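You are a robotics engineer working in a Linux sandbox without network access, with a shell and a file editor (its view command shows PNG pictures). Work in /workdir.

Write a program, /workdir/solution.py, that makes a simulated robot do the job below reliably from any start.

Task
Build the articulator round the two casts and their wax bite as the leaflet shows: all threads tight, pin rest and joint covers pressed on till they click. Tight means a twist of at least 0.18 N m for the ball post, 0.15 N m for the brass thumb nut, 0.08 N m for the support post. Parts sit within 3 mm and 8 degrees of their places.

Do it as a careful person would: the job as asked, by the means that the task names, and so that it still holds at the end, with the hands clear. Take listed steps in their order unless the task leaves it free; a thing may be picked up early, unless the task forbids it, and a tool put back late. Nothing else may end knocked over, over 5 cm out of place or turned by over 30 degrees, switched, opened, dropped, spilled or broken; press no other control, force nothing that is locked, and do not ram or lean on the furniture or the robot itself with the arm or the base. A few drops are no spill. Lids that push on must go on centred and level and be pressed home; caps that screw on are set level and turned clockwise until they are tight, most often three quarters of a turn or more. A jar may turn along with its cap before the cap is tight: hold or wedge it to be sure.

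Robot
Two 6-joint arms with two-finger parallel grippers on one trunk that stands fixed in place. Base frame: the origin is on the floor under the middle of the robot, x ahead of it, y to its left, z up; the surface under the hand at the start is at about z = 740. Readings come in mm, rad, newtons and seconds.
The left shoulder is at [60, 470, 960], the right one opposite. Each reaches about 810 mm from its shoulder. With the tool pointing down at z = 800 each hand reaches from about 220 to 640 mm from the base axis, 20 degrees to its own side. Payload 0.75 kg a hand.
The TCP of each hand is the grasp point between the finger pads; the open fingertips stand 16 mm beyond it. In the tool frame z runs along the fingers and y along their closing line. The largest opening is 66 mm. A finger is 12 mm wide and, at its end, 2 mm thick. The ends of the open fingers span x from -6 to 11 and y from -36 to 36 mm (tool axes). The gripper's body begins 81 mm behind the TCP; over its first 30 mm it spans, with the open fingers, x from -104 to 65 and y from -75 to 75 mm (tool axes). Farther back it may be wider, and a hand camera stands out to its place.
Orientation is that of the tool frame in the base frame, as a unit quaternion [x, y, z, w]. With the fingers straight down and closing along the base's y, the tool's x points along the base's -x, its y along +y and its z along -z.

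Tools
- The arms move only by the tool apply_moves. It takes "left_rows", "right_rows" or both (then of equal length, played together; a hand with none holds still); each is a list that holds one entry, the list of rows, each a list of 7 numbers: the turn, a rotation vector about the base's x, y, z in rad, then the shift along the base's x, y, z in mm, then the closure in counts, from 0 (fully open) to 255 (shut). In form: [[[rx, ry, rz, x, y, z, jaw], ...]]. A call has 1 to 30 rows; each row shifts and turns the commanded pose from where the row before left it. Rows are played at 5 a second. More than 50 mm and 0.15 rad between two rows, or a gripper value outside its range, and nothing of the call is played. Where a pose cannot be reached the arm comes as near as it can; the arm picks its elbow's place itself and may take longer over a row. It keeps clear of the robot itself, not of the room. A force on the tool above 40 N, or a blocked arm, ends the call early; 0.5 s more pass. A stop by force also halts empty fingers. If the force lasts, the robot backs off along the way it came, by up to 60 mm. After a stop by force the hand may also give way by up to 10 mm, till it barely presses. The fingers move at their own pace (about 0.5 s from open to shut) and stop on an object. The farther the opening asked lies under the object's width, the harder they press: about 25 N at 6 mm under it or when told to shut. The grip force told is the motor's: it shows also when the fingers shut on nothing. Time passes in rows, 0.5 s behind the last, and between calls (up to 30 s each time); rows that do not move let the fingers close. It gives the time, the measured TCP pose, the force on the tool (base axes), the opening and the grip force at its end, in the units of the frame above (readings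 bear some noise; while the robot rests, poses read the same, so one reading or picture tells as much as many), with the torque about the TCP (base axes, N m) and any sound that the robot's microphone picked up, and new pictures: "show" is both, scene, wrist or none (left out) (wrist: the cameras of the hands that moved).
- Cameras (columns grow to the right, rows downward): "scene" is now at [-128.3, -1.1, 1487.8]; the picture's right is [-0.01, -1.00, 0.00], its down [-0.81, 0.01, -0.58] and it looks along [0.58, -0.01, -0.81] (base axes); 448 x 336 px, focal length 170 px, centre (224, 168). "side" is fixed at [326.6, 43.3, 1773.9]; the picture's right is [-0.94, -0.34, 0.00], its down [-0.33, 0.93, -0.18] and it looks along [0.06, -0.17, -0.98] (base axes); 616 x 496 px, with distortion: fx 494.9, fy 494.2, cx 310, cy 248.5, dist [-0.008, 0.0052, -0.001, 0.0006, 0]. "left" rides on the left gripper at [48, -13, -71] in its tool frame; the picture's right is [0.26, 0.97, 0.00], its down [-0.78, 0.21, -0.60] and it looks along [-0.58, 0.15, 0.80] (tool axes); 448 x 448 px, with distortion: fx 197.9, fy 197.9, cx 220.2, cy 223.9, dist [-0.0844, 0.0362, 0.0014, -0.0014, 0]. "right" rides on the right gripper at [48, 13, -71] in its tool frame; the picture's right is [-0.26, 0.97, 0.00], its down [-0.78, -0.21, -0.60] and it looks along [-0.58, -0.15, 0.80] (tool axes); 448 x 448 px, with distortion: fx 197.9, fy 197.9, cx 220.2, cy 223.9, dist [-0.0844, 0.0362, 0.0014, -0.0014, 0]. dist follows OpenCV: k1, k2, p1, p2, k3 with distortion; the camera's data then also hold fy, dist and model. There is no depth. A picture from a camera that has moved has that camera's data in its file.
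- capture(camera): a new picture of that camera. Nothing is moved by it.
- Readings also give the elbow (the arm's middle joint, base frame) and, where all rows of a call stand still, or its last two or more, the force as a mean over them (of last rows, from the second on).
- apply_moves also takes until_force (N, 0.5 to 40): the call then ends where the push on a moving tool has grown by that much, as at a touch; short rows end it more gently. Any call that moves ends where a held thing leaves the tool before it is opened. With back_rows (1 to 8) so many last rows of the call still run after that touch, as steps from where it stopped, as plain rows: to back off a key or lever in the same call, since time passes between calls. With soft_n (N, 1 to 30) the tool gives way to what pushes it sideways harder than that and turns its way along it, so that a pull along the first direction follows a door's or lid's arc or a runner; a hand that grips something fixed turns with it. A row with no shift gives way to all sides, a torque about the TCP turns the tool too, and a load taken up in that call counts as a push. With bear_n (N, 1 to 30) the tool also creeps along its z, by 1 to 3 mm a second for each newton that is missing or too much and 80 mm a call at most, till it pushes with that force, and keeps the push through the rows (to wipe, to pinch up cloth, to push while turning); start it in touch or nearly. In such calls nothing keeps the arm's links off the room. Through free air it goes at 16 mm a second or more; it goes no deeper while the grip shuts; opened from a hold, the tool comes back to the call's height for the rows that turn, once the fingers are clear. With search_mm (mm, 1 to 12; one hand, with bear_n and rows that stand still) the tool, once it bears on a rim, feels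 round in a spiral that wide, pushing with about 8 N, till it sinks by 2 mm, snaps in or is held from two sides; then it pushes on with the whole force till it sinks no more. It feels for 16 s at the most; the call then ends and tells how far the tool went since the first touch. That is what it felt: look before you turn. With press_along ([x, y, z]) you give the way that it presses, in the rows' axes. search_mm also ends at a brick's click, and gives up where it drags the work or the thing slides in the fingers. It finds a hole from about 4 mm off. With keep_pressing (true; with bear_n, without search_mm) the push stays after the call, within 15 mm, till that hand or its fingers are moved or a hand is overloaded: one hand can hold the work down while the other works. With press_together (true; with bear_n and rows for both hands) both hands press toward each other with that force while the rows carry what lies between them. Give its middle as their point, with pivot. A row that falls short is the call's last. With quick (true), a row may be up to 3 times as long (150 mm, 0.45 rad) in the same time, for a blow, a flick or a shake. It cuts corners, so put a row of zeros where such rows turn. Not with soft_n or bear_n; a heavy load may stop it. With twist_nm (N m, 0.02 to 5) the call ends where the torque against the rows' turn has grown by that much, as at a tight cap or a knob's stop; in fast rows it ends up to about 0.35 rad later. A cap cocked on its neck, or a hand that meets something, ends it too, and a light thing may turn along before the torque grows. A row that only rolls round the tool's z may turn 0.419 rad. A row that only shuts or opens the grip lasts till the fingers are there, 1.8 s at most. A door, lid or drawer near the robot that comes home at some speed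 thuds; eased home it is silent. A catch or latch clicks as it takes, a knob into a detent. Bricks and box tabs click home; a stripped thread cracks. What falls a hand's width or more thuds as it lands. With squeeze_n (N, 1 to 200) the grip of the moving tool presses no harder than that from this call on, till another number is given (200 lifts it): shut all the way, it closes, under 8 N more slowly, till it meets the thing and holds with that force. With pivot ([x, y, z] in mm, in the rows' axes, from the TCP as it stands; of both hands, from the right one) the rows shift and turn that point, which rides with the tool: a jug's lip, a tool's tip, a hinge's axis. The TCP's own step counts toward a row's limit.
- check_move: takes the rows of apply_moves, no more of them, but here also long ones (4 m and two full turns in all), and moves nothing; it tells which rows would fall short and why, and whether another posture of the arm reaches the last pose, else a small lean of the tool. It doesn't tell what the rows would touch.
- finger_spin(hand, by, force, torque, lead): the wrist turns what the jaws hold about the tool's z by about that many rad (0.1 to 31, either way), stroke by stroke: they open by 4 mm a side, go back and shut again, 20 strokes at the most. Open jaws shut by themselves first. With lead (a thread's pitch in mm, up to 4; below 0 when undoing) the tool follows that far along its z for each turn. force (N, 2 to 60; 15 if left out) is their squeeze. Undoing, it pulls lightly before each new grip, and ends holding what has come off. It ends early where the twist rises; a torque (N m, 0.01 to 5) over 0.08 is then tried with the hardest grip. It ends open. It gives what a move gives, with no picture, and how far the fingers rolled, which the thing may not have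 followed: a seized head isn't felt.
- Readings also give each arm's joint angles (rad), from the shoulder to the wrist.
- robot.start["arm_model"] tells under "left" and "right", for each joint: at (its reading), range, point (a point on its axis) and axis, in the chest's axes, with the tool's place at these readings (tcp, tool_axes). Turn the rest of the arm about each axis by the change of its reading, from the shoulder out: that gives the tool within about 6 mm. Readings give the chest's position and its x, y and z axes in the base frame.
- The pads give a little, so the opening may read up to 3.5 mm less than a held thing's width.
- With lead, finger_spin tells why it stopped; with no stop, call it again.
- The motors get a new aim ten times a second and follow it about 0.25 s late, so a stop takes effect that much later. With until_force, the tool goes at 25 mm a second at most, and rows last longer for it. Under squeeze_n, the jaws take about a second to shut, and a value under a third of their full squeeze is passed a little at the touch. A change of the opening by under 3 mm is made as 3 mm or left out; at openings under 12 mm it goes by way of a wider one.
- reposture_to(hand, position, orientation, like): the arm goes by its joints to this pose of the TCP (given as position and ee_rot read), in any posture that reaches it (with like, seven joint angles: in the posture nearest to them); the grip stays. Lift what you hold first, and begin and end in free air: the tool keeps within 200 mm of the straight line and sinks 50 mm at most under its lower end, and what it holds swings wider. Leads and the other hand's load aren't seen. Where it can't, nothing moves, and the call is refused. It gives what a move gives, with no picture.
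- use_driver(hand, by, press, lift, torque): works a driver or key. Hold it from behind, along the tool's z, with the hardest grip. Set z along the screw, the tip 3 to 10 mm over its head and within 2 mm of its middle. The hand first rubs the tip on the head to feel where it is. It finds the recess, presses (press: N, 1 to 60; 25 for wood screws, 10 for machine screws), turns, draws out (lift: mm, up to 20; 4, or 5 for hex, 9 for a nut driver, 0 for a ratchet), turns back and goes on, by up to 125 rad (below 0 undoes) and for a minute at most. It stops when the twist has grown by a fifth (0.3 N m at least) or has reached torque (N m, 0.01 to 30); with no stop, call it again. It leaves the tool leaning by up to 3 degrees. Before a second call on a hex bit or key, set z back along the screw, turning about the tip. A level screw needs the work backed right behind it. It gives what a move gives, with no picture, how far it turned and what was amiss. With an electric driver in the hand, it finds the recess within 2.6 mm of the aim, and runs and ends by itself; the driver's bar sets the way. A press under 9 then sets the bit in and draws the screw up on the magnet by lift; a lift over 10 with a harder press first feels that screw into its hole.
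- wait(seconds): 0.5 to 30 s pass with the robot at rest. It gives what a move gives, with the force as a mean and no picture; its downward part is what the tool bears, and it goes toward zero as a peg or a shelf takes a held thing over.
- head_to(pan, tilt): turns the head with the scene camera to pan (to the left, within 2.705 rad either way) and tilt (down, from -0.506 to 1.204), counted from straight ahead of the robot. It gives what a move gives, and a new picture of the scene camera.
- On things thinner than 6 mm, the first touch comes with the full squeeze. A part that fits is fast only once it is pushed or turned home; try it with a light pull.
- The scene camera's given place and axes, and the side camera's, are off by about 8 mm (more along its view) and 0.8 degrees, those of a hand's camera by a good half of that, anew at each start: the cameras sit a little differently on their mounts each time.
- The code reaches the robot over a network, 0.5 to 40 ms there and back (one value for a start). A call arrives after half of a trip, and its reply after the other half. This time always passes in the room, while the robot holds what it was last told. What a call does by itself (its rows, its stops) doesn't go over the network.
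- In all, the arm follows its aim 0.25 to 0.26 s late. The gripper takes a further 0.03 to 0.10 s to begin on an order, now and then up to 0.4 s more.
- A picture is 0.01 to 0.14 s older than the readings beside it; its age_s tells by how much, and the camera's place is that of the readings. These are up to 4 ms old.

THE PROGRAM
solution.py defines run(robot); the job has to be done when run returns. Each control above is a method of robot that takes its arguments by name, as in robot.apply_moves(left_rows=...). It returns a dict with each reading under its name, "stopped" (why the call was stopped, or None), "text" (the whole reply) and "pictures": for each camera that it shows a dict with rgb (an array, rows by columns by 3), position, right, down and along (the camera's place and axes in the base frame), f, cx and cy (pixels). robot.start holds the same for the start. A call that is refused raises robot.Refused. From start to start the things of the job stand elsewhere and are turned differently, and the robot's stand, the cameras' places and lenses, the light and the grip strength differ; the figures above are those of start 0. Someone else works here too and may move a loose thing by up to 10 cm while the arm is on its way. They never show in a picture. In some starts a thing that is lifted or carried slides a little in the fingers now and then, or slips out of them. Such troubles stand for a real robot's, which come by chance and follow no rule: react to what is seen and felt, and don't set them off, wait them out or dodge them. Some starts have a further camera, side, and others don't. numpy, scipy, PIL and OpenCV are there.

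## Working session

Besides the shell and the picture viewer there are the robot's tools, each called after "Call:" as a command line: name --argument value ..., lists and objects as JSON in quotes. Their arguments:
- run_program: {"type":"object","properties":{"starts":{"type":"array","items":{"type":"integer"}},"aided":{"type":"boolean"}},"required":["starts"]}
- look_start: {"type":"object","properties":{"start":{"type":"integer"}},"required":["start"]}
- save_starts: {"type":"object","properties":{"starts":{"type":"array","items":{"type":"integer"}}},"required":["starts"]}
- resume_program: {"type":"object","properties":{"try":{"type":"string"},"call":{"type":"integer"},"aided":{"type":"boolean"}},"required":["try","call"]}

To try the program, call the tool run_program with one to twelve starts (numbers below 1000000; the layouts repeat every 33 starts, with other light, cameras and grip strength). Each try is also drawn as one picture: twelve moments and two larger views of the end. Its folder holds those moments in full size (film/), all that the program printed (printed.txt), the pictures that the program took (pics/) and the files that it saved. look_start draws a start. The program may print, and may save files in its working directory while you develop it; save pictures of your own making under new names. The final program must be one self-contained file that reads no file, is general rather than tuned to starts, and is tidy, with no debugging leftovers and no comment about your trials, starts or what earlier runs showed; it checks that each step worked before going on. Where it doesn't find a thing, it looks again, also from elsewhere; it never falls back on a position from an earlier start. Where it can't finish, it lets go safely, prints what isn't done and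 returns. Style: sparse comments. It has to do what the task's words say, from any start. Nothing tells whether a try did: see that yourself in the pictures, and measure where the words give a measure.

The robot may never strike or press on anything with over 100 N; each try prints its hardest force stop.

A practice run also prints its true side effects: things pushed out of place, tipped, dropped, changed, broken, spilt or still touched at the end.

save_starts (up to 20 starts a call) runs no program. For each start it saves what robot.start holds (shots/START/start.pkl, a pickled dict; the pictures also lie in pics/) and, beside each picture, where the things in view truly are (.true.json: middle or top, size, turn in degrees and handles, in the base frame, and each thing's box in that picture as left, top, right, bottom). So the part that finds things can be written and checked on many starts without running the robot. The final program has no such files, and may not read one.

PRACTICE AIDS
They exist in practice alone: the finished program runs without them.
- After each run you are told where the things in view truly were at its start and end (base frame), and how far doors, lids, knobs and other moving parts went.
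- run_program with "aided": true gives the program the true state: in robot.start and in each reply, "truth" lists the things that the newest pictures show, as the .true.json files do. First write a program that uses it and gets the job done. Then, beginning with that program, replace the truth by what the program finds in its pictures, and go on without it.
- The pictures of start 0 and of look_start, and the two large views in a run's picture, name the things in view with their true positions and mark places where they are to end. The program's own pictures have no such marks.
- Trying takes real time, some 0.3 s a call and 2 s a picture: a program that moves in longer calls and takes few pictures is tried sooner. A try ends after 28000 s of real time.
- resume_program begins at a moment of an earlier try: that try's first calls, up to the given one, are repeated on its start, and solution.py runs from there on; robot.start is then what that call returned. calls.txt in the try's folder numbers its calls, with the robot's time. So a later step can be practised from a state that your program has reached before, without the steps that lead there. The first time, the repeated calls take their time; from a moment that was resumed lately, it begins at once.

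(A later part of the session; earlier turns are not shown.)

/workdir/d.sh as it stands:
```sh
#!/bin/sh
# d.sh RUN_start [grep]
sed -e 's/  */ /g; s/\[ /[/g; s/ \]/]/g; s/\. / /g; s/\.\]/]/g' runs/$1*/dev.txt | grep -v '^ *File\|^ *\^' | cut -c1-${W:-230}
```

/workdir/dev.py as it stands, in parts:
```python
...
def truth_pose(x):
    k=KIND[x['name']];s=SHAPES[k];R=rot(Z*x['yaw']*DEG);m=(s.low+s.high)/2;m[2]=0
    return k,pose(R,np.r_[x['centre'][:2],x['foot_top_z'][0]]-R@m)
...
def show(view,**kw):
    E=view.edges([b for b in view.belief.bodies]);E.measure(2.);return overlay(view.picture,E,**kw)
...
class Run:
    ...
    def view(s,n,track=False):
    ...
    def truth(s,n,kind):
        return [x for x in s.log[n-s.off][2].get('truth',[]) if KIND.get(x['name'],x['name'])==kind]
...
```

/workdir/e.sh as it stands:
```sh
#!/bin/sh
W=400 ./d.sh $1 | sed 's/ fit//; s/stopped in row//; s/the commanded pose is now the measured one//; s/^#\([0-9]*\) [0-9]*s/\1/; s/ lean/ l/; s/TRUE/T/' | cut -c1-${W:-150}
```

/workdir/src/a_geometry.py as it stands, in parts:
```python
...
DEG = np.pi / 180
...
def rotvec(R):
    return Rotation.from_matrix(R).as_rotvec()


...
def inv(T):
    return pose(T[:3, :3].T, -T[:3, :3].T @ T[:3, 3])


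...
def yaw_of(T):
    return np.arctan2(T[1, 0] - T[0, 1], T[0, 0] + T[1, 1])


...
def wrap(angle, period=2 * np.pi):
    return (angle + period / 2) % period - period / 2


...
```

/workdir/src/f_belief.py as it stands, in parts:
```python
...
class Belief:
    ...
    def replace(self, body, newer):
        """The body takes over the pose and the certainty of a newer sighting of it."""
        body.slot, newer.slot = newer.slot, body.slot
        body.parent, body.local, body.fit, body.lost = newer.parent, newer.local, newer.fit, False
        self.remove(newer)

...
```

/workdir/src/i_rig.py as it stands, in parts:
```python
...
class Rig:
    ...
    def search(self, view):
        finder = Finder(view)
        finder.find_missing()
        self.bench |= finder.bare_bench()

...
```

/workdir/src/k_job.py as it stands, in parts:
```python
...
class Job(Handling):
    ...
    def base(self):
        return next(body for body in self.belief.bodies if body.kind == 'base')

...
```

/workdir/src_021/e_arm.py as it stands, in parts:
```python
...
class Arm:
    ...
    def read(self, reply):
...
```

```bash
cd /workdir; cat src/g_finder.py
```

```text
# ---------------------------------------------------------------- finding parts

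# For each kind: how many there are, the colours that give it away, their middle and its turns to try.
SIGNS = {
    'green': (1, ['green'], (0, 0, 8), 1), 'red': (1, ['red'], (0, 0, 7), 1), 'rest': (1, ['orange'], (0, 0, 9), 1),
    'upper': (1, ['sky'], (0, 2, 18), 24), 'lower': (1, ['yellow', 'brass'], (0, 2, 11), 24),
    'wax': (1, ['pink'], (0, -3, 6), 24), 'base': (1, ['blue'], (0, 14, 10), 120), 'bar': (1, ['blue'], (0, 0, 7), 60),
    'arm': (1, ['blue'], (0, 27, 6), 120), 'plaster': (2, ['white'], (0, 2, 12), 24),
    'nut': (1, ['brass', 'yellow'], (0, 0, 7), 1), 'ball': (2, ['brass', 'yellow'], (0, 0, 9), 1),
    'cover': (2, ['black'], (0, 0, 8), 1), 'pin': (1, ['red'], (0, 0, 121), 1),
    'pillar': (2, ['black'], (0, 0, 70), 1), 'support': (1, ['black'], (0, 0, 38), 1),
}
HOLDER_FLOOR = 6.0
BENCH = np.array([[250, -720], [770, 480]])
BENCH_GRID = np.mgrid[BENCH[0, 0]:BENCH[1, 0]:10, BENCH[0, 1]:BENCH[1, 1]:10].transpose(1, 2, 0)
PLAIN = ['table', 'blue', 'sky', 'green', 'red', 'orange', 'pink', 'yellow', 'brass', 'white', 'black']


class Finder:
    """Finds parts that stand upright on the bench in one view and adds them to the belief."""

    def __init__(self, view):
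        self.view, self.belief, self.picture = view, view.belief, view.picture
        columns, rows = self.picture.size
        self.rays = self.picture.rays(np.mgrid[:rows, :columns][::-1].transpose(1, 2, 0)).reshape(rows, columns, 3)
        hands = cast(view.scene()[len(self.belief.bodies):], self.rays[::2, ::2].reshape(-1, 3))[3] >= 0
        hands = cv2.resize(hands.reshape(rows // 2, -1).astype(np.uint8), (columns, rows))
        self.hidden = cv2.dilate(hands, np.ones((3, 3))) > 0
        ground = self.ground(self.rays, TABLE)[..., :2]
        bench = ((ground > BENCH[0] + 60) & (ground < BENCH[1] - 110)).all(-1) & ~self.hidden
        colours = self.picture.soft - np.median(self.picture.soft[bench if bench.sum() > 500 else ~self.hidden], 0)
        index = np.array([COLOUR_INDEX[name] for name in PLAIN])
        cost = [(((colours - COLOURS[i]) / COLOUR_SPREADS[i]) ** 2).sum(-1) + 2 * np.log(COLOUR_SPREADS[i]).sum()
                for i in index]
        self.colour = np.where(self.hidden, COLOUR_INDEX['hand'], index[np.argmin(cost, 0)])

    def ground(self, rays, height):
        camera = self.view.camera
        way = rays @ camera[:3, :3].T
        return camera[:3, 3] + way * ((height - camera[2, 3]) / np.minimum(way[..., 2], -1e-3))[..., None]

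    def bare_bench(self):
        """Which cells of the bench grid show the bench top."""
        points = carry(inv(self.view.camera), np.pad(BENCH_GRID, ((0, 0), (0, 0), (0, 1)), constant_values=TABLE))
        pixels = self.picture.project(points)
        bare = cv2.erode(np.uint8(self.colour == COLOUR_INDEX['table']), np.ones((3, 3)))
        return (self.picture.sample(pixels, np.float32(bare)) > 0.99) & self.picture.inside(pixels) & (points[..., 2] < 400)

    def blobs(self, kind, floor):
        """Patches of a kind's colour that no known part explains, with the place each stands for."""
        _, colours, middle, _ = SIGNS[kind]
        mask = np.isin(self.colour, [COLOUR_INDEX[name] for name in colours]).astype(np.uint8)
        count, labels, stats, centres = cv2.connectedComponentsWithStats(cv2.morphologyEx(mask, cv2.MORPH_OPEN, np.ones((2, 2))))
        known = self.view.scene()
        for number in np.flatnonzero(stats[1:, 4] >= 12) + 1:
            place = self.ground(self.picture.rays(centres[number])[0], floor + middle[2])
            scale = carry(inv(self.view.camera), place)[2] / self.picture.focal[0]
            if (place[:2] < BENCH[0]).any() or (place[:2] > BENCH[1]).any() or not 0.2 < scale < 1.7:
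                continue
            blob = labels == number
            if 0.35 < stats[number, 4] * scale ** 2 / SIGN_AREAS[kind] < 3.2:
                if (cast(known, self.rays[blob][::3])[3] >= 0).mean() < 0.5:
                    yield blob, place

    def plans(self, kind, blob, place):
        """Poses worth trying: a flat part's plan is matched to the blob, others are turned on the spot."""
        _, colours, middle, turns = SIGNS[kind]
        yaws = np.arange(turns) * PERIODS.get(kind, 2 * np.pi) / turns - np.pi / 2
        if colours != ['blue']:
            return [pose(rot(Z * yaw), place) @ pose(p=np.negative(middle)) for yaw in yaws]
        grid = place + 2 * np.mgrid[:1, -90:91, -90:91][::-1, 0].transpose(1, 2, 0)
        pixels = self.picture.project(carry(inv(self.view.camera), grid))
        evidence = self.picture.sample(pixels, np.where(self.hidden, 0, blob * 2 - 1.0)) * self.picture.inside(pixels, 0)
        found = []
        for yaw in yaws:
            T, plan = turn(Z, yaw) @ pose(p=np.negative(middle)), np.zeros((121, 121), np.float32)
            for solid in SHAPES[kind].solids:
                cv2.fillConvexPoly(plan, cv2.convexHull(np.int32(carry(T, solid.corners)[:, :2] * 8 + 960)), 1, 8, 4)
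            _, score, _, at = cv2.minMaxLoc(cv2.matchTemplate(np.float32(evidence), plan, cv2.TM_CCORR))
            found.append((score, pose(p=grid[at[1] + 60, at[0] + 60]) @ T))
        return [T for _, T in sorted(found, key=lambda entry: -entry[0])[:5]]

    def best_pose(self, kind, blob, place):
        camera, hands = self.view.camera, self.view.scene()[len(self.belief.bodies):]
        reach = int(np.clip(40 * SHAPES[kind].high[0] / carry(inv(camera), place)[2], 3, 8))
        shifts = np.mgrid[-reach:reach + 1, -reach:reach + 1].reshape(2, -1).T
        best = 0, None
        for T in self.plans(kind, blob, place):
            edges = Edges(self.picture, [(SHAPES[kind], inv(camera) @ T)] + hands, [0])
            if len(edges.owner) >= 10:
                score = edges.search(shifts)
                if score.max() > best[0]:
                    pixel = self.picture.project(carry(inv(camera), place)) + shifts[score.argmax()]
                    best = score.max(), pose(p=self.ground(self.picture.rays(pixel)[0], place[2]) - place) @ T
        return best

    def agreement(self, body, blob):
        """Overlap of the blob with the body's own colour, share of the body in view, share of bench round it."""
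        scene = self.view.scene()
        corners = self.picture.project(carry(scene[self.belief.bodies.index(body)][1], body.shape.corners))
        low, high = np.clip([corners.min(0) - 8, corners.max(0) + 9], 0, self.picture.size).astype(int)
        box = np.s_[low[1]:high[1], low[0]:high[0]]
        size = self.colour[box].shape
        if not min(size):
            return 0, 0, 0, 0
        _, colour, _, owner = cast(scene, self.rays[box].reshape(-1, 3))
        own = (owner == self.belief.bodies.index(body)).reshape(size)
        names = SIGNS[body.kind][1] + ['hole'] * (body.kind == 'pillar')
        drawn = own & np.isin(colour, [COLOUR_INDEX[name] for name in names]).reshape(size)
        overlap = (drawn & blob[box]).sum() / max(drawn.sum() + (blob.sum() - (own & blob[box]).sum()), 1)
        inside = self.picture.inside(corners, 0)
        seen = inside.sum() - self.hidden[tuple(corners[inside].astype(int).T[::-1])].sum()
        ring = (cv2.dilate(own.astype(np.uint8), np.ones((13, 13))) > cv2.dilate(own.astype(np.uint8), np.ones((5, 5))))
        ring &= (owner < 0).reshape(size)
        dull = [COLOUR_INDEX[name] for name in names + ['table', 'white', 'black', 'hand']]
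        foreign = (own & ~np.isin(self.colour[box], dull)).sum() / max(own.sum(), 1)
        bench = (self.colour[box][ring] == COLOUR_INDEX['table']).sum() / max(ring.sum(), 1)
        return overlap, seen / len(corners), bench, 1 - foreign

    def find(self, kind):
        """Adds the most convincing new part of this kind to the belief and returns it, or None."""
        floor = TABLE + HOLDER_FLOOR * (kind in HOLDERS)
        tried = [(*self.best_pose(kind, blob, place), blob) for blob, place in self.blobs(kind, floor)]
        for score, T, blob in sorted(tried, key=lambda entry: -entry[0]):
            if score < 0.3:
                break
            before, body = self.belief.state(), Body(kind, T)
            self.belief.add(body, spread(2, 0.1, 0.1, 8))
            self.tie_to_camera(body)
            self.view.settle([body], 5)
            marks = np.r_[body.fit or 0, self.agreement(body, blob)]
            if DEBUG: print('   try', kind, np.round(body.pose[:2, 3]), round(score, 2), marks)
            if (marks > PASS_MARKS.get(kind, (0.65, 0.6, 0.6, 0.45, 0.8))).all():
                return body
            self.belief.remove(body)
            self.belief.restore(before)
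        return None

    def find_missing(self):
        """Looks for every kind of which a part is unknown or lost. A find takes the nearest lost one's place."""
        for kind, (count, *_) in SIGNS.items():
            while True:
                own = [body for body in self.belief.bodies if body.kind == kind]
                lost = [body for body in own if body.lost and not isinstance(body.parent, Arm)]
                new = self.find(kind) if lost or len(own) < count else None
                if new is None:
                    break
                lost.sort(key=lambda body: np.linalg.norm(between(body.pose, new.pose)[:3]))
                if len(own) == count or (lost and np.linalg.norm(between(lost[0].pose, new.pose)[:3]) < 20):
                    self.belief.replace(lost[0], new)

    def tie_to_camera(self, body):
        """A new body's place on the bench is only as sure as the camera that saw it."""
        ray = body.pose[:3, 3] - self.view.camera[:3, 3]
        slide = np.zeros((6, 6))
        slide[[0, 1, 5], [0, 1, 5]] = 1
        slide[:2, 2] = -ray[:2] / ray[2]
        F = np.eye(len(self.belief.P))
        F[body.slot] -= slide @ self.belief.relative(body, self.view.arm, Bench.pose)
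        F[np.ix_(body.slot, body.slot)] = np.eye(6)
        self.belief.P = F @ self.belief.P @ F.T


SIGN_AREAS = {'green': 2500, 'red': 2400, 'rest': 1100, 'upper': 2900, 'lower': 2900, 'wax': 1700, 'base': 12500,
              'bar': 3800, 'arm': 7500, 'plaster': 2700, 'nut': 800, 'ball': 650, 'cover': 700, 'pin': 350,
              'pillar': 55, 'support': 110}
PASS_MARKS = {'plaster': (0.52, 0.68, 0.8, 0.6, 0.9), 'support': (0.62, 0.3, 0.9, 0.75, 0.9),
              'pillar': (0.62, 0.35, 0.9, 0.1, 0.85), 'pin': (0.6, 0.55, 0.8, 0, 0.8)}
DEBUG = False
```

```bash
cd /workdir; W=170 ./e.sh 024_start6 | sed -n '/step 2 call/,$p' | head -40;  W=170 ./e.sh 024_start5 | sed -n '/step 15 call/,$p' | head -40
```

```text
CHECKPOINT step 2 call 116
117 hover pillar 0.78 W[532.3 188.1 746] y-99.1 t0.1 T[528 185 746] y-90 t0 l w35.8 l1 F[2 -2 3]
119 aim pillar 0.74 W[532.4 188.1 746] y-101.1 t0.2 T[528 185 746] y-90 t0 l w35.8 l0 F[2 -2 3] [0.2 0.8 0.1 0 -0 0]
120 shut pillar 0.65 W[532.6 187.9 746] y-100.0 t0.4 T[528 184 746] y-90 t1 l w19.0 l0 F[-4 2 2]
121 lifted pillar 0.72 W[533 187.4 776.8] y-100.6 t0.7 T[528 184 777] y-91 t1 l w18.7 l0 F[-0 -1 -5]
124 down pillar 0.5 W[350.2 79.2 739] y-157.3 t0.1 T[347 75 740] y-147 t0 l w18.7 l1 F[-1 1 4]
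126 left pillar 0.68 W[349.2 79.4 740] y-157.1 t0.0 T[347 75 740] y-147 t0 l w30.7 l1 F[-1 0 -5]
130 hover pillar 0.68 W[349.2 79.5 740] y-157.5 t0.0 T[347 75 740] y-147 t0 r w36.0 l18 F[2 3 3]
132 aim pillar 0.54 W[349 79.9 740.1] y-158.7 t0.1 T[347 75 740] y-147 t0 r w36.0 l18 F[-1 -3 2] [1.1 1.8 2 0 -0 -0]
133 aim pillar 0.48 W[348.9 80 740.1] y-158.6 t0.1 T[347 75 740] y-147 t0 r w36.0 l19 F[-7 -13 0] [-1.2 -2.2 -3 -0 0 0]
134 aim pillar 0.48 W[348.8 80 740.1] y-158.9 t0.2 T[347 75 740] y-147 t0 r w36.0 l17 F[2 3 2] [1.5 2.8 2.5 0 -0 -0]
135 aim pillar 0.45 W[348.8 80.1 740.1] y-159.1 t0.2 T[347 75 740] y-147 t0 r w36.0 l18 F[-7 -13 2] [0.4 0.6 -0.8 0 -0 -0]
136 shut pillar 0.52 W[350 80.4 740.1] y-159.6 t0.3 T[348 75 740] y-147 t0 r w19.0 l18 F[-6 -12 1]
 #137 apply_moves {'show': 'wrist'} STOP  10 (right hand): the held thing left the tool;  []
138 TROUBLE pillar 0.52 W[350.7 81.1 740] y-159.9 t0.0 T[393 68 723] y-114 t76 the pillar slipped out
164 TROUBLE pillar None W[365.7 87.3 740] y-160.3 t0.0 T[393 68 723] y-114 t76 the pillar was not found again
189 TROUBLE pillar None W[365.6 87.5 740] y-160.1 t0.0 T[393 68 723] y-114 t76 the pillar was not found again
214 TROUBLE pillar None W[365.5 87.5 740] y-159.9 t0.0 T[393 68 723] y-114 t76 the pillar was not found again
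Traceback (most recent call last):
<run_path>.Trouble: the pillar was not found again
CHECKPOINT step 15 call 565
566 hover support 0.8 W[525.3 -551.7 740.1] y-94.9 t0.1 r w33.8 l0 F[3 0 4]
568 aim support 0.83 W[525.3 -551.7 740.1] y-94.1 t0.0 r w33.8 l0 F[-7 1 2] [-2.6 -0.3 -0.5 -0 0 0]
569 aim support 0.82 W[525.3 -551.7 740.1] y-93.8 t0.0 r w33.8 l0 F[9 -2 -4] [-0.2 -0.6 1.8 -0 -0 0]
570 aim support 0.81 W[525.3 -551.7 740.1] y-93.8 t0.0 r w33.8 l0 F[7 -0 -4] [-0.2 -0.6 1.8 -0 -0 0]
571 aim support 0.8 W[525.3 -551.7 740.1] y-93.6 t0.0 r w33.8 l0 F[10 -2 -5] [-0.2 -0.6 -0.5 -0 -0 0]
572 shut support 0.76 W[525.1 -551.2 740.1] y-93.0 t0.1 r w16.7 l0 F[10 -2 0]
573 lifted support 0.76 W[523.3 -550.8 785.4] y-92.5 t0.7 r w16.7 l1 F[-1 0 -6]
575 over support 0.77 B[0.3 65.3 143.8] y75.4 t1.0 r w16.7 l1 F[2 1 4] 0.93 12.41 14.0
576 over support 0.81 B[0.2 65.3 145] y75.4 t0.8 r w16.7 l1 F[-8 -7 -3] 0.84 13.56 14.0
576 TROUBLE support 0.81 B[0.2 65.3 145] y75.4 t0.8 lost sight of the support over its seat
580 down support 0.81 W[525.1 -552.2 740.4] y-92.9 t0.1 r w16.7 l0 F[-3 -1 8]
582 left support 0.8 W[525.1 -552.3 740] y-93.2 t0.0 r w28.9 l0 F[-2 -0 -4]
583 hover support 0.83 W[525.1 -552.2 740] y-93.6 t0.0 r w33.8 l0 F[-4 2 1]
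585 aim support 0.8 W[525.1 -552.2 740] y-94.1 t0.0 r w33.8 l0 F[-1 1 2] [-0.4 0.9 -1.2 0 0 -0]
586 aim support 0.79 W[525.1 -552.2 740] y-94.2 t0.0 r w33.8 l0 F[-1 0 2] [-0.5 0.2 0.5 -0 0 -0]
587 shut support 0.75 W[525 -552.3 740] y-94.6 t0.1 r w16.7 l0 F[-0 0 1]
588 lifted support 0.74 W[524.6 -552.5 785.8] y-94.7 t0.1 r w16.7 l0 F[-2 0 -6]
590 over support 0.76 B[-0.9 64.9 144.5] y74.9 t0.8 r w16.7 l1 F[3 2 4] 0.43 13.13 14.0
591 in support 0.76 B[-0.8 65.3 139.6] y74.9 t0.9 r w16.7 l1 F[2 1 8] 0.42 8.18 5.5
592 in support 0.76 B[-1.4 65.6 138.9] y75.1 t1.1 r w16.7 l1 F[0 0 10] 1.04 7.53 2.0
593 in support 0.76 B[-0.6 65.1 149.2] y75.1 t1.1 r w16.7 l1 F[-0 -1 -5] 0.1 17.76 18.0
594 over support 0.69 B[-2.9 64.8 147.2] y74.9 t1.0 r w16.7 l1 F[-7 -6 -0] 2.34 15.78 14.0
595 over support 0.76 B[0.6 65.4 145.8] y74.8 t0.9 r w16.7 l1 F[10 8 0] 1.2 14.37 14.0
595 TROUBLE support 0.76 B[0.6 65.4 145.8] y74.8 t0.9 lost sight of the support over its seat
599 down support 0.77 W[526.9 -553.2 741] y-94.7 t0.4 r w16.7 l1 F[2 -2 9]
601 left support 0.8 W[526.6 -553.3 740] y-95.0 t0.0 r w28.9 l1 F[-1 0 -5]
602 hover support 0.81 W[526.5 -553.2 740] y-95.1 t0.0 r w33.8 l0 F[-6 0 1]
604 aim support 0.77 W[526.6 -553.2 740] y-94.4 t0.0 r w33.8 l0 F[2 0 2] [0.1 -0.1 -0.6 0 0 0]
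605 shut support 0.71 W[526.2 -552.7 740] y-93.7 t0.0 r w16.7 l0 F[-3 0 6]
606 lifted support 0.78 W[524.8 -551.5 783.1] y-93.0 t0.6 r w16.7 l0 F[-1 1 -4]
608 over support 0.75 B[0.5 65.5 145] y75.2 t0.9 r w16.7 l1 F[-0 -0 2] 1.16 13.58 14.0
609 over support 0.79 B[0.6 65.2 143.2] y75.5 t0.8 r w16.7 l1 F[-5 -4 -0] 1.22 11.75 14.0
610 over support 0.82 B[0.8 64.2 142.5] y75.2 t0.7 r w16.7 l1 F[-8 -6 -1] 1.55 11.07 14.0
610 TROUBLE support 0.82 B[0.8 64.2 142.5] y75.2 t0.7 lost sight of the support over its seat
614 down support 0.75 W[529 -554 740.7] y-93.7 t0.3 r w16.7 l0 F[1 0 7]
616 left support 0.79 W[529.1 -553.9 740] y-94.0 t0.0 r w28.9 l1 F[-0 -0 -4]
617 hover support 0.8 W[529 -554 740] y-93.4 t0.0 r w33.8 l0 F[-10 2 2]
619 aim support 0.73 W[529.1 -554 740] y-94.3 t0.0 r w33.8 l0 F[2 -0 3] [0.3 0.4 0.1 0 0 -0]
620 shut support 0.75 W[529.1 -554.8 740] y-95.0 t0.0 r w16.7 l0 F[1 -0 4]
```

```bash
cd /workdir; cat > t16.py <<'E'
from dev import *
import sys
r=Run(sys.argv[1]);out=[]
for n in map(int,sys.argv[2:]):
    v=r.view(n,True);base=v.job.base
    print(n,[(b.kind,round(b.fit,2),int(b.weight)) for b in v.belief.bodies if b.fit is not None],base.lost)
    out.append(show(v,s=2,box=(0,60,448,448))[:,:,:])
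cv2.imwrite('v/a.png',np.hstack(out)[:,:,::-1])
E
python t16.py 024_start5 575 576
```

```text
575 [('nut', np.float64(0.23), 116), ('red', np.float64(0.51), 71), ('plaster', np.float64(0.14), 33), ('support', np.float64(0.77), 66), ('cover', np.float64(1.0), 22), ('cover', np.float64(0.99), 28), ('base', np.float64(0.98), 109), ('rest', np.float64(0.96), 29), ('arm', np.float64(0.37), 384)] False
576 [('nut', np.float64(0.2), 110), ('red', np.float64(0.57), 69), ('plaster', np.float64(0.12), 37), ('support', np.float64(0.81), 66), ('cover', np.float64(1.0), 22), ('cover', np.float64(0.98), 28), ('base', np.float64(0.98), 107), ('rest', np.float64(0.95), 28), ('bar', np.float64(0.27), 9), ('arm', np.float64(0.33), 376), ('pillar', np.float64(1.0), 9)] True
```

View /workdir/v/a.png

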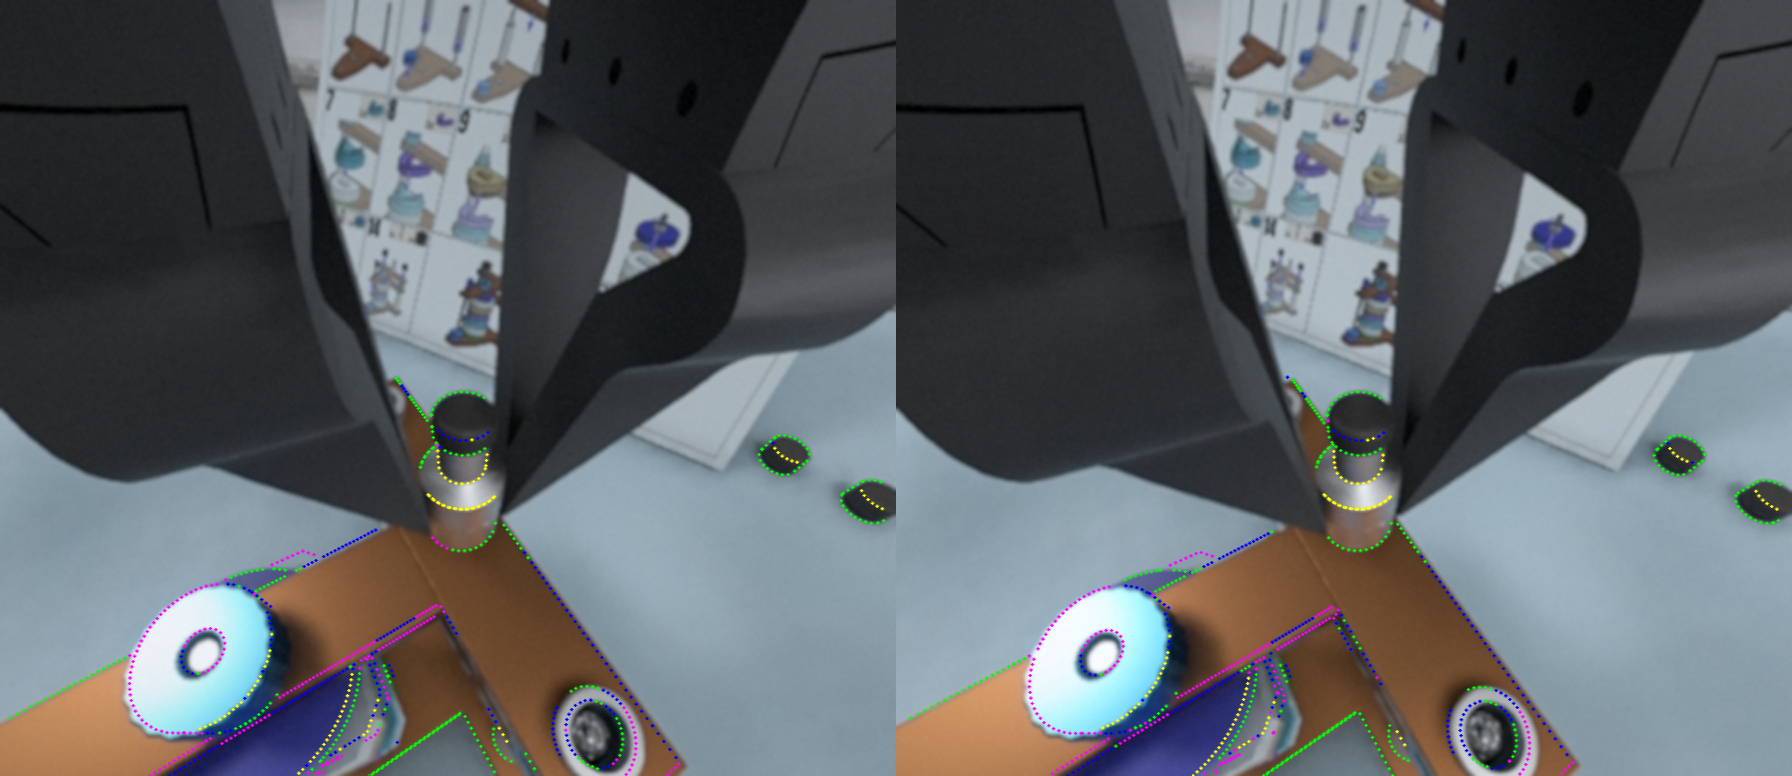

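```bash
cd /workdir; W=150 ./e.sh 024_start5 | sed -n '/step 13 call/,/step 15 call/p' | grep -v ' aim \| hover \| shut ' ; cat > t17.py <<'E'
from dev import *
import sys
r=Run(sys.argv[1]);kinds=sys.argv[2].split(',');a,b=map(int,sys.argv[3:5])
for l in r.L:
    n=l[0]
    if a<=n<=b:
        v=r.view(n,True);base=v.job.base;tb=r.truth(n,'base');s=f'{n} {base.lost:d}'
        for body in v.belief.bodies:
            if body.kind in kinds and body.parent is base:
                t=r.truth(n,body.kind);L=body.local
                sd=np.sqrt(np.diag(v.belief.P)[body.slot])
                s+=f' | {body.kind} {body.fit and round(body.fit,2)} {L[:3,3].round(1)} r{(rotvec(L[:3,:3])/DEG).round(1)} sd{sd[:3].round(1)}'
                if t and tb:
                    T=inv(truth_pose(tb[0])[1])@truth_pose(t[-1])[1];s+=f' T{T[:3,3].round(1)} {yaw_of(T)/DEG:.0f} t{t[-1]["tilt"]}'
        print(s.replace('  ',' ').replace('  ',' '))
E
python t17.py 024_start5 arm 490 576
```

```text
CHECKPOINT step 13 call 444
453 tow arm 0.83 W[380.3 16.6 739.6] y-71.9 t0.3 T[374.9 11.7 740.1] y-72 t0 l w19.4 l10 F[-5 10 0]
466 lifted arm 0.95 W[377.5 14.8 780] y-72.3 t0.3 T[373.9 9.7 779.1] y-72 t0 r w27.4 l10 F[-1 -0 -7]
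468 over arm 0.9 B[-0.2 0.3 146.1] y0.0 t0.1 T[-0.1 1.2 144.1] y0 t0 r w27.4 l10 F[-0 -0 0] 0.38 26.08 27.0
469 in arm 0.9 B[-0.8 0.4 139.1] y0.1 t0.1 T[-1 0.8 137.1] y1 t0 r w27.4 l10 F[1 1 1] 1.04 19.07 18.5
470 in arm 0.9 B[-0.5 0.3 134.2] y0.1 t0.2 T[-1 0.8 132.1] y1 t0 r w27.4 l10 F[1 2 1] 0.63 14.24 15.0
471 in arm 0.9 B[-1 0.4 130.3] y0.1 t0.1 T[-1 0.8 128.1] y1 t0 r w27.4 l10 F[-2 -0 3] 1.2 10.25 9.0
472 in arm 0.9 B[-1 -0.4 124.3] y-0.1 t0.2 T[-1.4 -0.6 121.1] y0 t3 r w27.4 l10 F[-1 0 6] 1.18 4.34 1.0
473 in arm 0.9 B[-1.3 0.2 120.9] y0.0 t0.5 T[-1.9 0.3 120.1] y0 t0 r w27.4 l10 F[-0 3 15] 1.39 0.93 -4.5
475 sits arm 0.89 B[-1.9 0.7 119.9] y-0.4 t0.1 T[-1.9 0.3 120.1] y0 t0 r w39.5 l10 F[-1 -1 -6] 2.52 -0.06 False
475 SEATED arm 0.89 B[-1.9 0.7 119.9] y-0.4 t0.1 T[-1.9 0.3 120.1] y0 t0 r w39.5 l10 F[-1 -1 -6] 2.52 -0.06
CHECKPOINT step 14 call 475
481 lifted nut 0.62 W[333.3 -488.6 784.9] y-91.5 t0.6 r w28.9 l0 F[-1 1 -7]
483 over nut 0.71 B[-2 0.7 146.2] y76.1 t0.7 r w28.9 l1 F[1 1 3] 1.03 15.87 17.0
484 over nut 0.7 B[-2.4 -1.7 143.9] y76.0 t0.5 r w28.9 l1 F[6 7 -3] 1.99 13.56 17.0
485 over nut 0.71 B[-2.6 -0.5 145.2] y76.2 t0.2 r w28.9 l0 F[5 6 -3] 0.76 14.91 17.0
486 over nut 0.69 B[-3.4 0.2 148.9] y76.0 t0.2 r w28.9 l0 F[-1 -1 -6] 0.64 18.57 17.0
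487 in nut 0.69 B[-2.8 1.1 140.6] y76.1 t0.4 r w28.9 l0 F[1 1 9] 0.83 10.28 8.5
488 in nut 0.69 B[-2.9 0.8 137.8] y76.0 t0.5 r w28.5 l0 F[1 2 11] 0.63 7.54 5.0
490 stroke nut 0.69 B[-2.8 0.4 137.7] y76.0 t0.2 r w28.5 l1 F[8 8 6] 2.57 -0.04
496 regrip nut 0.65 B[-2.5 0.7 137.7] y76.0 t0.7 r w28.5 l0 F[-2 -3 2]
498 stroke nut 0.65 B[-2.5 0.7 137.7] y76.0 t0.7 r w28.1 l1 F[-4 -3 11] 0.04 0.01
499 stroke nut 0.65 B[-2.5 0.7 137.7] y76.0 t0.7 r w28.1 l1 F[7 5 8] 2.63 0.06
505 regrip nut 0.49 B[-2.2 0.6 137.6] y76.1 t0.8 r w28.1 l0 F[-7 -8 0]
507 stroke nut 0.49 B[-2.2 0.6 137.6] y76.1 t0.8 r w28.1 l1 F[-2 -1 13] 0.06 -0.01
508 stroke nut 0.49 B[-2.2 0.6 137.6] y76.1 t0.8 r w28.1 l1 F[8 8 6] 2.65 -0.01
513 regrip nut 0.57 B[-2 0.5 136.6] y76.2 t1.0 r w28.9 l0 F[7 6 1]
515 stroke nut 0.57 B[-2 0.5 136.6] y76.2 t1.0 r w28.5 l0 F[-0 -2 11] 0.05 -0.05
516 stroke nut 0.57 B[-2 0.5 136.6] y76.2 t1.0 r w28.5 l1 F[11 9 6] 2.64 0.0
521 regrip nut 0.52 B[-1.8 0.4 135.6] y76.4 t1.1 r w28.9 l0 F[2 1 4]
523 stroke nut 0.52 B[-1.8 0.4 135.6] y76.4 t1.1 r w28.9 l1 F[1 -0 13] 0.03 0.04
524 stroke nut 0.52 B[-1.8 0.4 135.6] y76.4 t1.1 r w28.9 l0 F[6 5 4] 2.64 -0.03
530 regrip nut 0.53 B[-1.5 0.4 135.1] y76.5 t1.2 r w28.9 l0 F[6 5 -0]
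532 stroke nut 0.53 B[-1.5 0.4 135.1] y76.5 t1.2 r w28.9 l0 F[1 -0 11] 0.05 -0.03
533 stroke nut 0.53 B[-1.5 0.4 135.1] y76.5 t1.2 r w28.9 l1 F[7 7 5] 2.64 -0.03
538 regrip nut 0.43 B[-1.4 0.4 135.2] y76.5 t1.2 r w28.9 l0 F[4 4 -0]
540 stroke nut 0.43 B[-1.4 0.4 135.2] y76.5 t1.2 r w28.9 l0 F[-2 -1 14] 0.04 -0.03
541 stroke nut 0.43 B[-1.4 0.4 135.2] y76.5 t1.2 r w28.9 l0 F[10 9 8] 2.64 -0.02
547 regrip nut 0.51 B[-1.3 0.4 132.6] y76.4 t1.2 r w28.5 l0 F[8 8 -0]
549 stroke nut 0.51 B[-1.3 0.4 132.6] y76.4 t1.2 r w28.1 l0 F[-0 -2 11] 0.03 -0.03
 #550 apply_moves {'twist_nm': 0.11} STOP  7 (right hand): the torque grew by the amount asked;  []
551 stroke nut 0.51 B[-1.3 0.4 132.6] y76.4 t1.2 r w28.1 l1 F[-5 -6 0] 0.64 -0.38
558 regrip nut 0.53 B[-0.8 0.3 128.2] y76.5 t1.3 r w28.9 l0 F[-8 -7 0]
558 square plaster 0.3 B[-1.6 1.5 93.6] y-1.9 t0.5 T[1.2 -1.1 93] y-6 t0 r w28.9 l0 F[-8 -7 0] -0.11 -0.1
562 tighten r w28.9 l0 F[5 5 19] [0 14.7 25.3 32.8]
565 SEATED nut 0.54 B[-0.2 0.4 129.3] y76.0 t1.3 r w40.7 l1 F[-1 0 -5] 0.92 -1.14
CHECKPOINT step 15 call 565
492 0 | arm 0.56 [ -1.8 0.4 120.2] r[ 0.5 -0.1 -0.4] sd[0.1 0.1 0.2] T[ -1.4 -0.6 120. ] 0 t0
493 0 | arm 0.58 [ -1.8 0.4 120.2] r[ 0.6 -0.1 -0.3] sd[0.1 0.1 0.2] T[ -1.4 -0.6 120. ] 0 t0
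494 0 | arm 0.77 [ -1.8 0.5 120.2] r[ 0.7 -0.1 -0.3] sd[0.1 0.1 0.1] T[ -1.4 -0.6 120. ] 0 t0
495 0 | arm 0.74 [ -1.8 0.5 120.2] r[ 0.8 -0. -0.3] sd[0.1 0.1 0.1] T[ -1.4 -0.6 120. ] 0 t0
502 0 | arm 0.64 [ -1.7 0.4 120.2] r[ 0.7 -0.1 -0.3] sd[0.1 0.1 0.1] T[ -0.1 -1. 120. ] 0 t0
503 0 | arm 0.73 [ -1.6 0.3 120.3] r[ 0.7 -0.1 -0.3] sd[0.1 0.1 0.1] T[ -0.1 -1. 120. ] 0 t0
504 0 | arm 0.78 [ -1.6 0.3 120.3] r[ 0.7 -0.2 -0.2] sd[0.1 0.1 0.1] T[ -0.1 -1. 120. ] 0 t0
510 0 | arm 0.71 [ -1.5 0.2 120.3] r[ 0.7 -0.1 -0.2] sd[0.1 0.1 0.1] T[ 0.8 -0.5 120. ] 1 t0
511 0 | arm 0.65 [ -1.4 0.2 120.3] r[ 0.7 -0.2 -0.2] sd[0.1 0.1 0.1] T[ 0.8 -0.5 120. ] 1 t0
512 0 | arm 0.64 [ -1.4 0.2 120.4] r[ 0.8 -0.2 -0.1] sd[0.1 0.1 0.1] T[ 0.8 -0.5 120. ] 1 t0
518 0 | arm 0.64 [ -1.3 0.1 120.4] r[ 0.8 -0.1 -0.1] sd[0.1 0.1 0.1] T[ 0.8 -0.5 120. ] 1 t0
519 0 | arm 0.65 [ -1.2 0.1 120.4] r[ 0.8 -0.1 -0.1] sd[0.1 0.1 0.1] T[ 0.8 -0.5 120. ] 1 t0
520 0 | arm 0.62 [ -1.2 0.1 120.4] r[ 0.8 -0.1 -0.1] sd[0.1 0.1 0.1] T[ 0.8 -0.5 120. ] 1 t0
526 0 | arm 0.44 [ -1.1 0.1 120.4] r[ 0.8 -0.1 -0. ] sd[0.1 0.1 0.1] T[ 1.7 -0.1 120. ] 1 t0
527 0 | arm 0.38 [ -1.1 0.1 120.4] r[ 0.8 -0.1 -0. ] sd[0.1 0.1 0.1] T[ 1.7 -0.1 120. ] 1 t0
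528 0 | arm 0.33 [ -1. 0.1 120.4] r[ 0.8 -0.1 -0. ] sd[0.1 0.1 0.1] T[ 1.7 -0.1 120. ] 1 t0
529 0 | arm 0.36 [ -1. 0.1 120.5] r[ 0.8 -0. -0. ] sd[0.1 0.1 0.1] T[ 1.7 -0.1 120. ] 1 t0
535 0 | arm 0.45 [ -1. 0.1 120.5] r[ 0.8 -0. -0. ] sd[0.1 0.1 0.1] T[ 1.7 -0.1 120. ] 1 t0
536 0 | arm 0.4 [ -1. 0.1 120.5] r[ 0.8 -0. -0. ] sd[0.1 0.1 0.1] T[ 1.7 -0.1 120. ] 1 t0
537 0 | arm 0.39 [ -0.9 0.1 120.5] r[ 0.8 -0. -0. ] sd[0.1 0.1 0.1] T[ 1.7 -0.1 120. ] 1 t0
544 0 | arm 0.51 [ -0.9 0.1 120.5] r[ 0.8 0. -0. ] sd[0.1 0.1 0.1] T[ 1.7 -0.1 120. ] 1 t0
545 0 | arm 0.53 [ -0.8 0.1 120.6] r[0.8 0. 0. ] sd[0.1 0.1 0.1] T[ 1.7 -0.1 120. ] 1 t0
546 0 | arm 0.48 [ -0.8 0.1 120.6] r[0.8 0. 0.1] sd[0.1 0.1 0.1] T[ 1.7 -0.1 120. ] 1 t0
554 0 | arm 0.35 [ -0.6 0.1 120.5] r[0.8 0.1 0.1] sd[0.1 0.1 0.1] T[ 1.7 -0.1 120. ] 1 t0
555 0 | arm 0.31 [ -0.6 0.1 120.5] r[0.8 0.1 0.1] sd[0.1 0.1 0.1] T[ 0.8 -0.5 120. ] 1 t0
556 0 | arm 0.32 [ -0.6 0.1 120.5] r[0.8 0.1 0.1] sd[0.1 0.1 0.1] T[ 0.8 -0.5 120. ] 1 t0
557 0 | arm 0.31 [ -0.5 0.2 120.5] r[0.8 0.1 0.1] sd[0.1 0.1 0.1] T[ 0.8 -0.5 120. ] 1 t0
565 0 | arm 0.48 [ -0.5 0.1 120.5] r[0.8 0.1 0.1] sd[0.1 0.1 0.1] T[ 0.4 0.3 120. ] 0 t0
566 0 | arm None [ -0.5 0.1 120.5] r[0.8 0.1 0.1] sd[0.1 0.1 0.1] T[ 0.4 0.3 120. ] 0 t0
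567 0 | arm None [ -0.5 0.1 120.5] r[0.8 0.1 0.1] sd[0.1 0.1 0.1] T[ 0.4 0.3 120. ] 0 t0
568 0 | arm None [ -0.5 0.1 120.5] r[0.8 0.1 0.1] sd[0.1 0.1 0.1] T[ 0.4 0.3 120. ] 0 t0
569 0 | arm None [ -0.5 0.1 120.5] r[0.8 0.1 0.1] sd[0.1 0.1 0.1] T[ 0.4 0.3 120. ] 0 t0
570 0 | arm None [ -0.5 0.1 120.5] r[0.8 0.1 0.1] sd[0.1 0.1 0.1] T[ 0.4 0.3 120. ] 0 t0
571 0 | arm None [ -0.5 0.1 120.5] r[0.8 0.1 0.1] sd[0.1 0.1 0.1] T[ 0.4 0.3 120. ] 0 t0
572 0 | arm None [ -0.5 0.1 120.5] r[0.8 0.1 0.1] sd[0.1 0.1 0.1] T[ 0.4 0.3 120. ] 0 t0
573 0 | arm None [ -0.5 0.1 120.5] r[0.8 0.1 0.1] sd[0.1 0.1 0.1] T[ 0.4 0.3 120. ] 0 t0
574 0 | arm 0.42 [ -0.5 0.1 120.5] r[0.8 0.1 0.1] sd[0.1 0.1 0.1] T[ 0.4 0.3 120. ] 0 t0
575 0 | arm 0.37 [ -0.5 0.1 120.5] r[0.8 0.1 0.1] sd[0.1 0.1 0.1] T[ 0.4 0.3 120. ] 0 t0
576 1 | arm 0.33 [ -0.5 0.1 120.5] r[0.8 0.1 0.1] sd[0.1 0.1 0.1] T[ 0.4 0.3 120. ] 0 t0
```

```bash
cd /workdir; cat > t18.py <<'E'
from dev import *
import sys,re
for name in sys.argv[1:]:
    r=Run(name);txt=open(r.d+'/dev.txt').read()
    a=int(re.search(r'step 14 call (\d+)',txt)[1]) if 'step 14 call' in txt else r.off+1;m=re.search(r'step 15 call (\d+)',txt);b=int(m[1]) if m else a+130
    s=name+' ';last=None
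    for n in range(a,min(b+1,len(r.log)+r.off)):
        nm,kw,o=r.log[n-r.off];tb=r.truth(n,'base');t=r.truth(n,'red')
        if t and tb:
            ys=[round(wrap((x['yaw']-tb[0]['yaw'])*DEG,np.pi/2 if k=='red' else np.pi)/DEG) for k in('green','lower','upper','red','arm') for x in r.truth(n,k)[:1]]
            if last is None or len(ys)!=len(last) or np.abs(np.subtract(ys,last)).max()>1: s+=f"{n}{'S' if 'twist_nm' in kw else ''}{'!' if o['stopped'] else ''} F{o['right_ft_force'][2]:.0f} {ys} ".replace(', ',',');last=ys
    print(s,'END',ys)
E
python t18.py 024_start{0,4,5,9,10,11,12}
```

```text
024_start0 464 F-4 [1,1,1,1,0] 482S F12 [0,-1,-1,-2,0] 492S F3 [0,-2,-3,-3,1] 514S F9 [0,-1,-2,-1,1] 531 F16 [0,0,-1,1,1] 547 F16 [0,-1,-1,-1,0] 550 F16 [0,-1,-2,-5,1]  END [0, -1, -2, -5, 0]
024_start4 505 F-6 [0,0,0,0,0] 520S F7 [0,-1,-2,-2,0] 528S F13 [-1,-2,-3,-4,0] 529S F6 [-1,-3,-4,-6,0] 544S F12 [-1,-4,-6,-7,1]  END [-2, -5, -7, -7, 0]
024_start5 475 F-6 [1,1,1,1,0] 490S F6 [0,0,0,-1,0] 498S F11 [0,-1,-2,-2,0] 499S F8 [0,-2,-4,-4,0] 524S F4 [-1,-3,-6,-5,1] 558 F0 [-2,-4,-7,-7,0]  END [-1, -3, -6, -6, 0]
024_start9 626 F-5 [0,0,0,0,0] 649S F6 [0,-1,-1,-2,1] 680 F3 [0,-1,-1,1,1] 683S F4 [0,-2,-2,-1,1] 690S F10 [0,-2,-2,-4,1] 705 F3 [-1,-3,-3,-6,0] 717 F0 [-1,-3,-4,-4,0] 720 F2 [-1,-2,-3,-1,0] 737S! F3 [-1,-3,-4,-3,-1] 741 F0 [-1,-3,-3,-1,1] 780 F0 [-1,-1,0,1,1] 797 F15 [0,1,0,0,0] 803S F11 [0,-1,0,-1,0] 805 F16 [0,0,2,0,0] 808 F-4 [0,0,-1,-1,0] 829 F3 [0,0,1,1,1] 835 F0 [0,-1,-1,-1,0] 842 F23 [-1,-2,-3,-1,-1]  END [0, -2, -3, -1, 0]
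024_start10 441 F-5 [0,0,0,-1,0] 465 F14 [-1,-1,-2,-3,0] 473S F11 [-1,-2,-3,-5,0] 481 F11 [-1,-2,-3,-3,0] 507 F-0 [-1,-2,-2,-1,0]  END [-1, -1, -1, 0, 0]
024_start11 448 F-5 [0,-1,-1,-1,0] 464S F7 [0,-1,-3,-4,0] 473S F5 [-1,-2,-4,-6,0] 491S F6 [0,-2,-4,-4,0] 498S F9 [0,-1,-3,-2,1] 507S F8 [0,0,-1,-2,1] 516S F10 [0,1,0,0,1] 537 F20 [0,0,-1,-2,0]  END [0, 0, -1, -2, 0]
024_start12 600 F-6 [0,0,0,1,0] 613S F3 [0,-1,-2,-1,0] 620S F13 [-1,-2,-2,-3,0] 627 F-0 [-1,-2,-2,-1,1] 674S! F-4 [-1,-1,-2,1,1]  END [-1, -2, -2, 0, 0]
```

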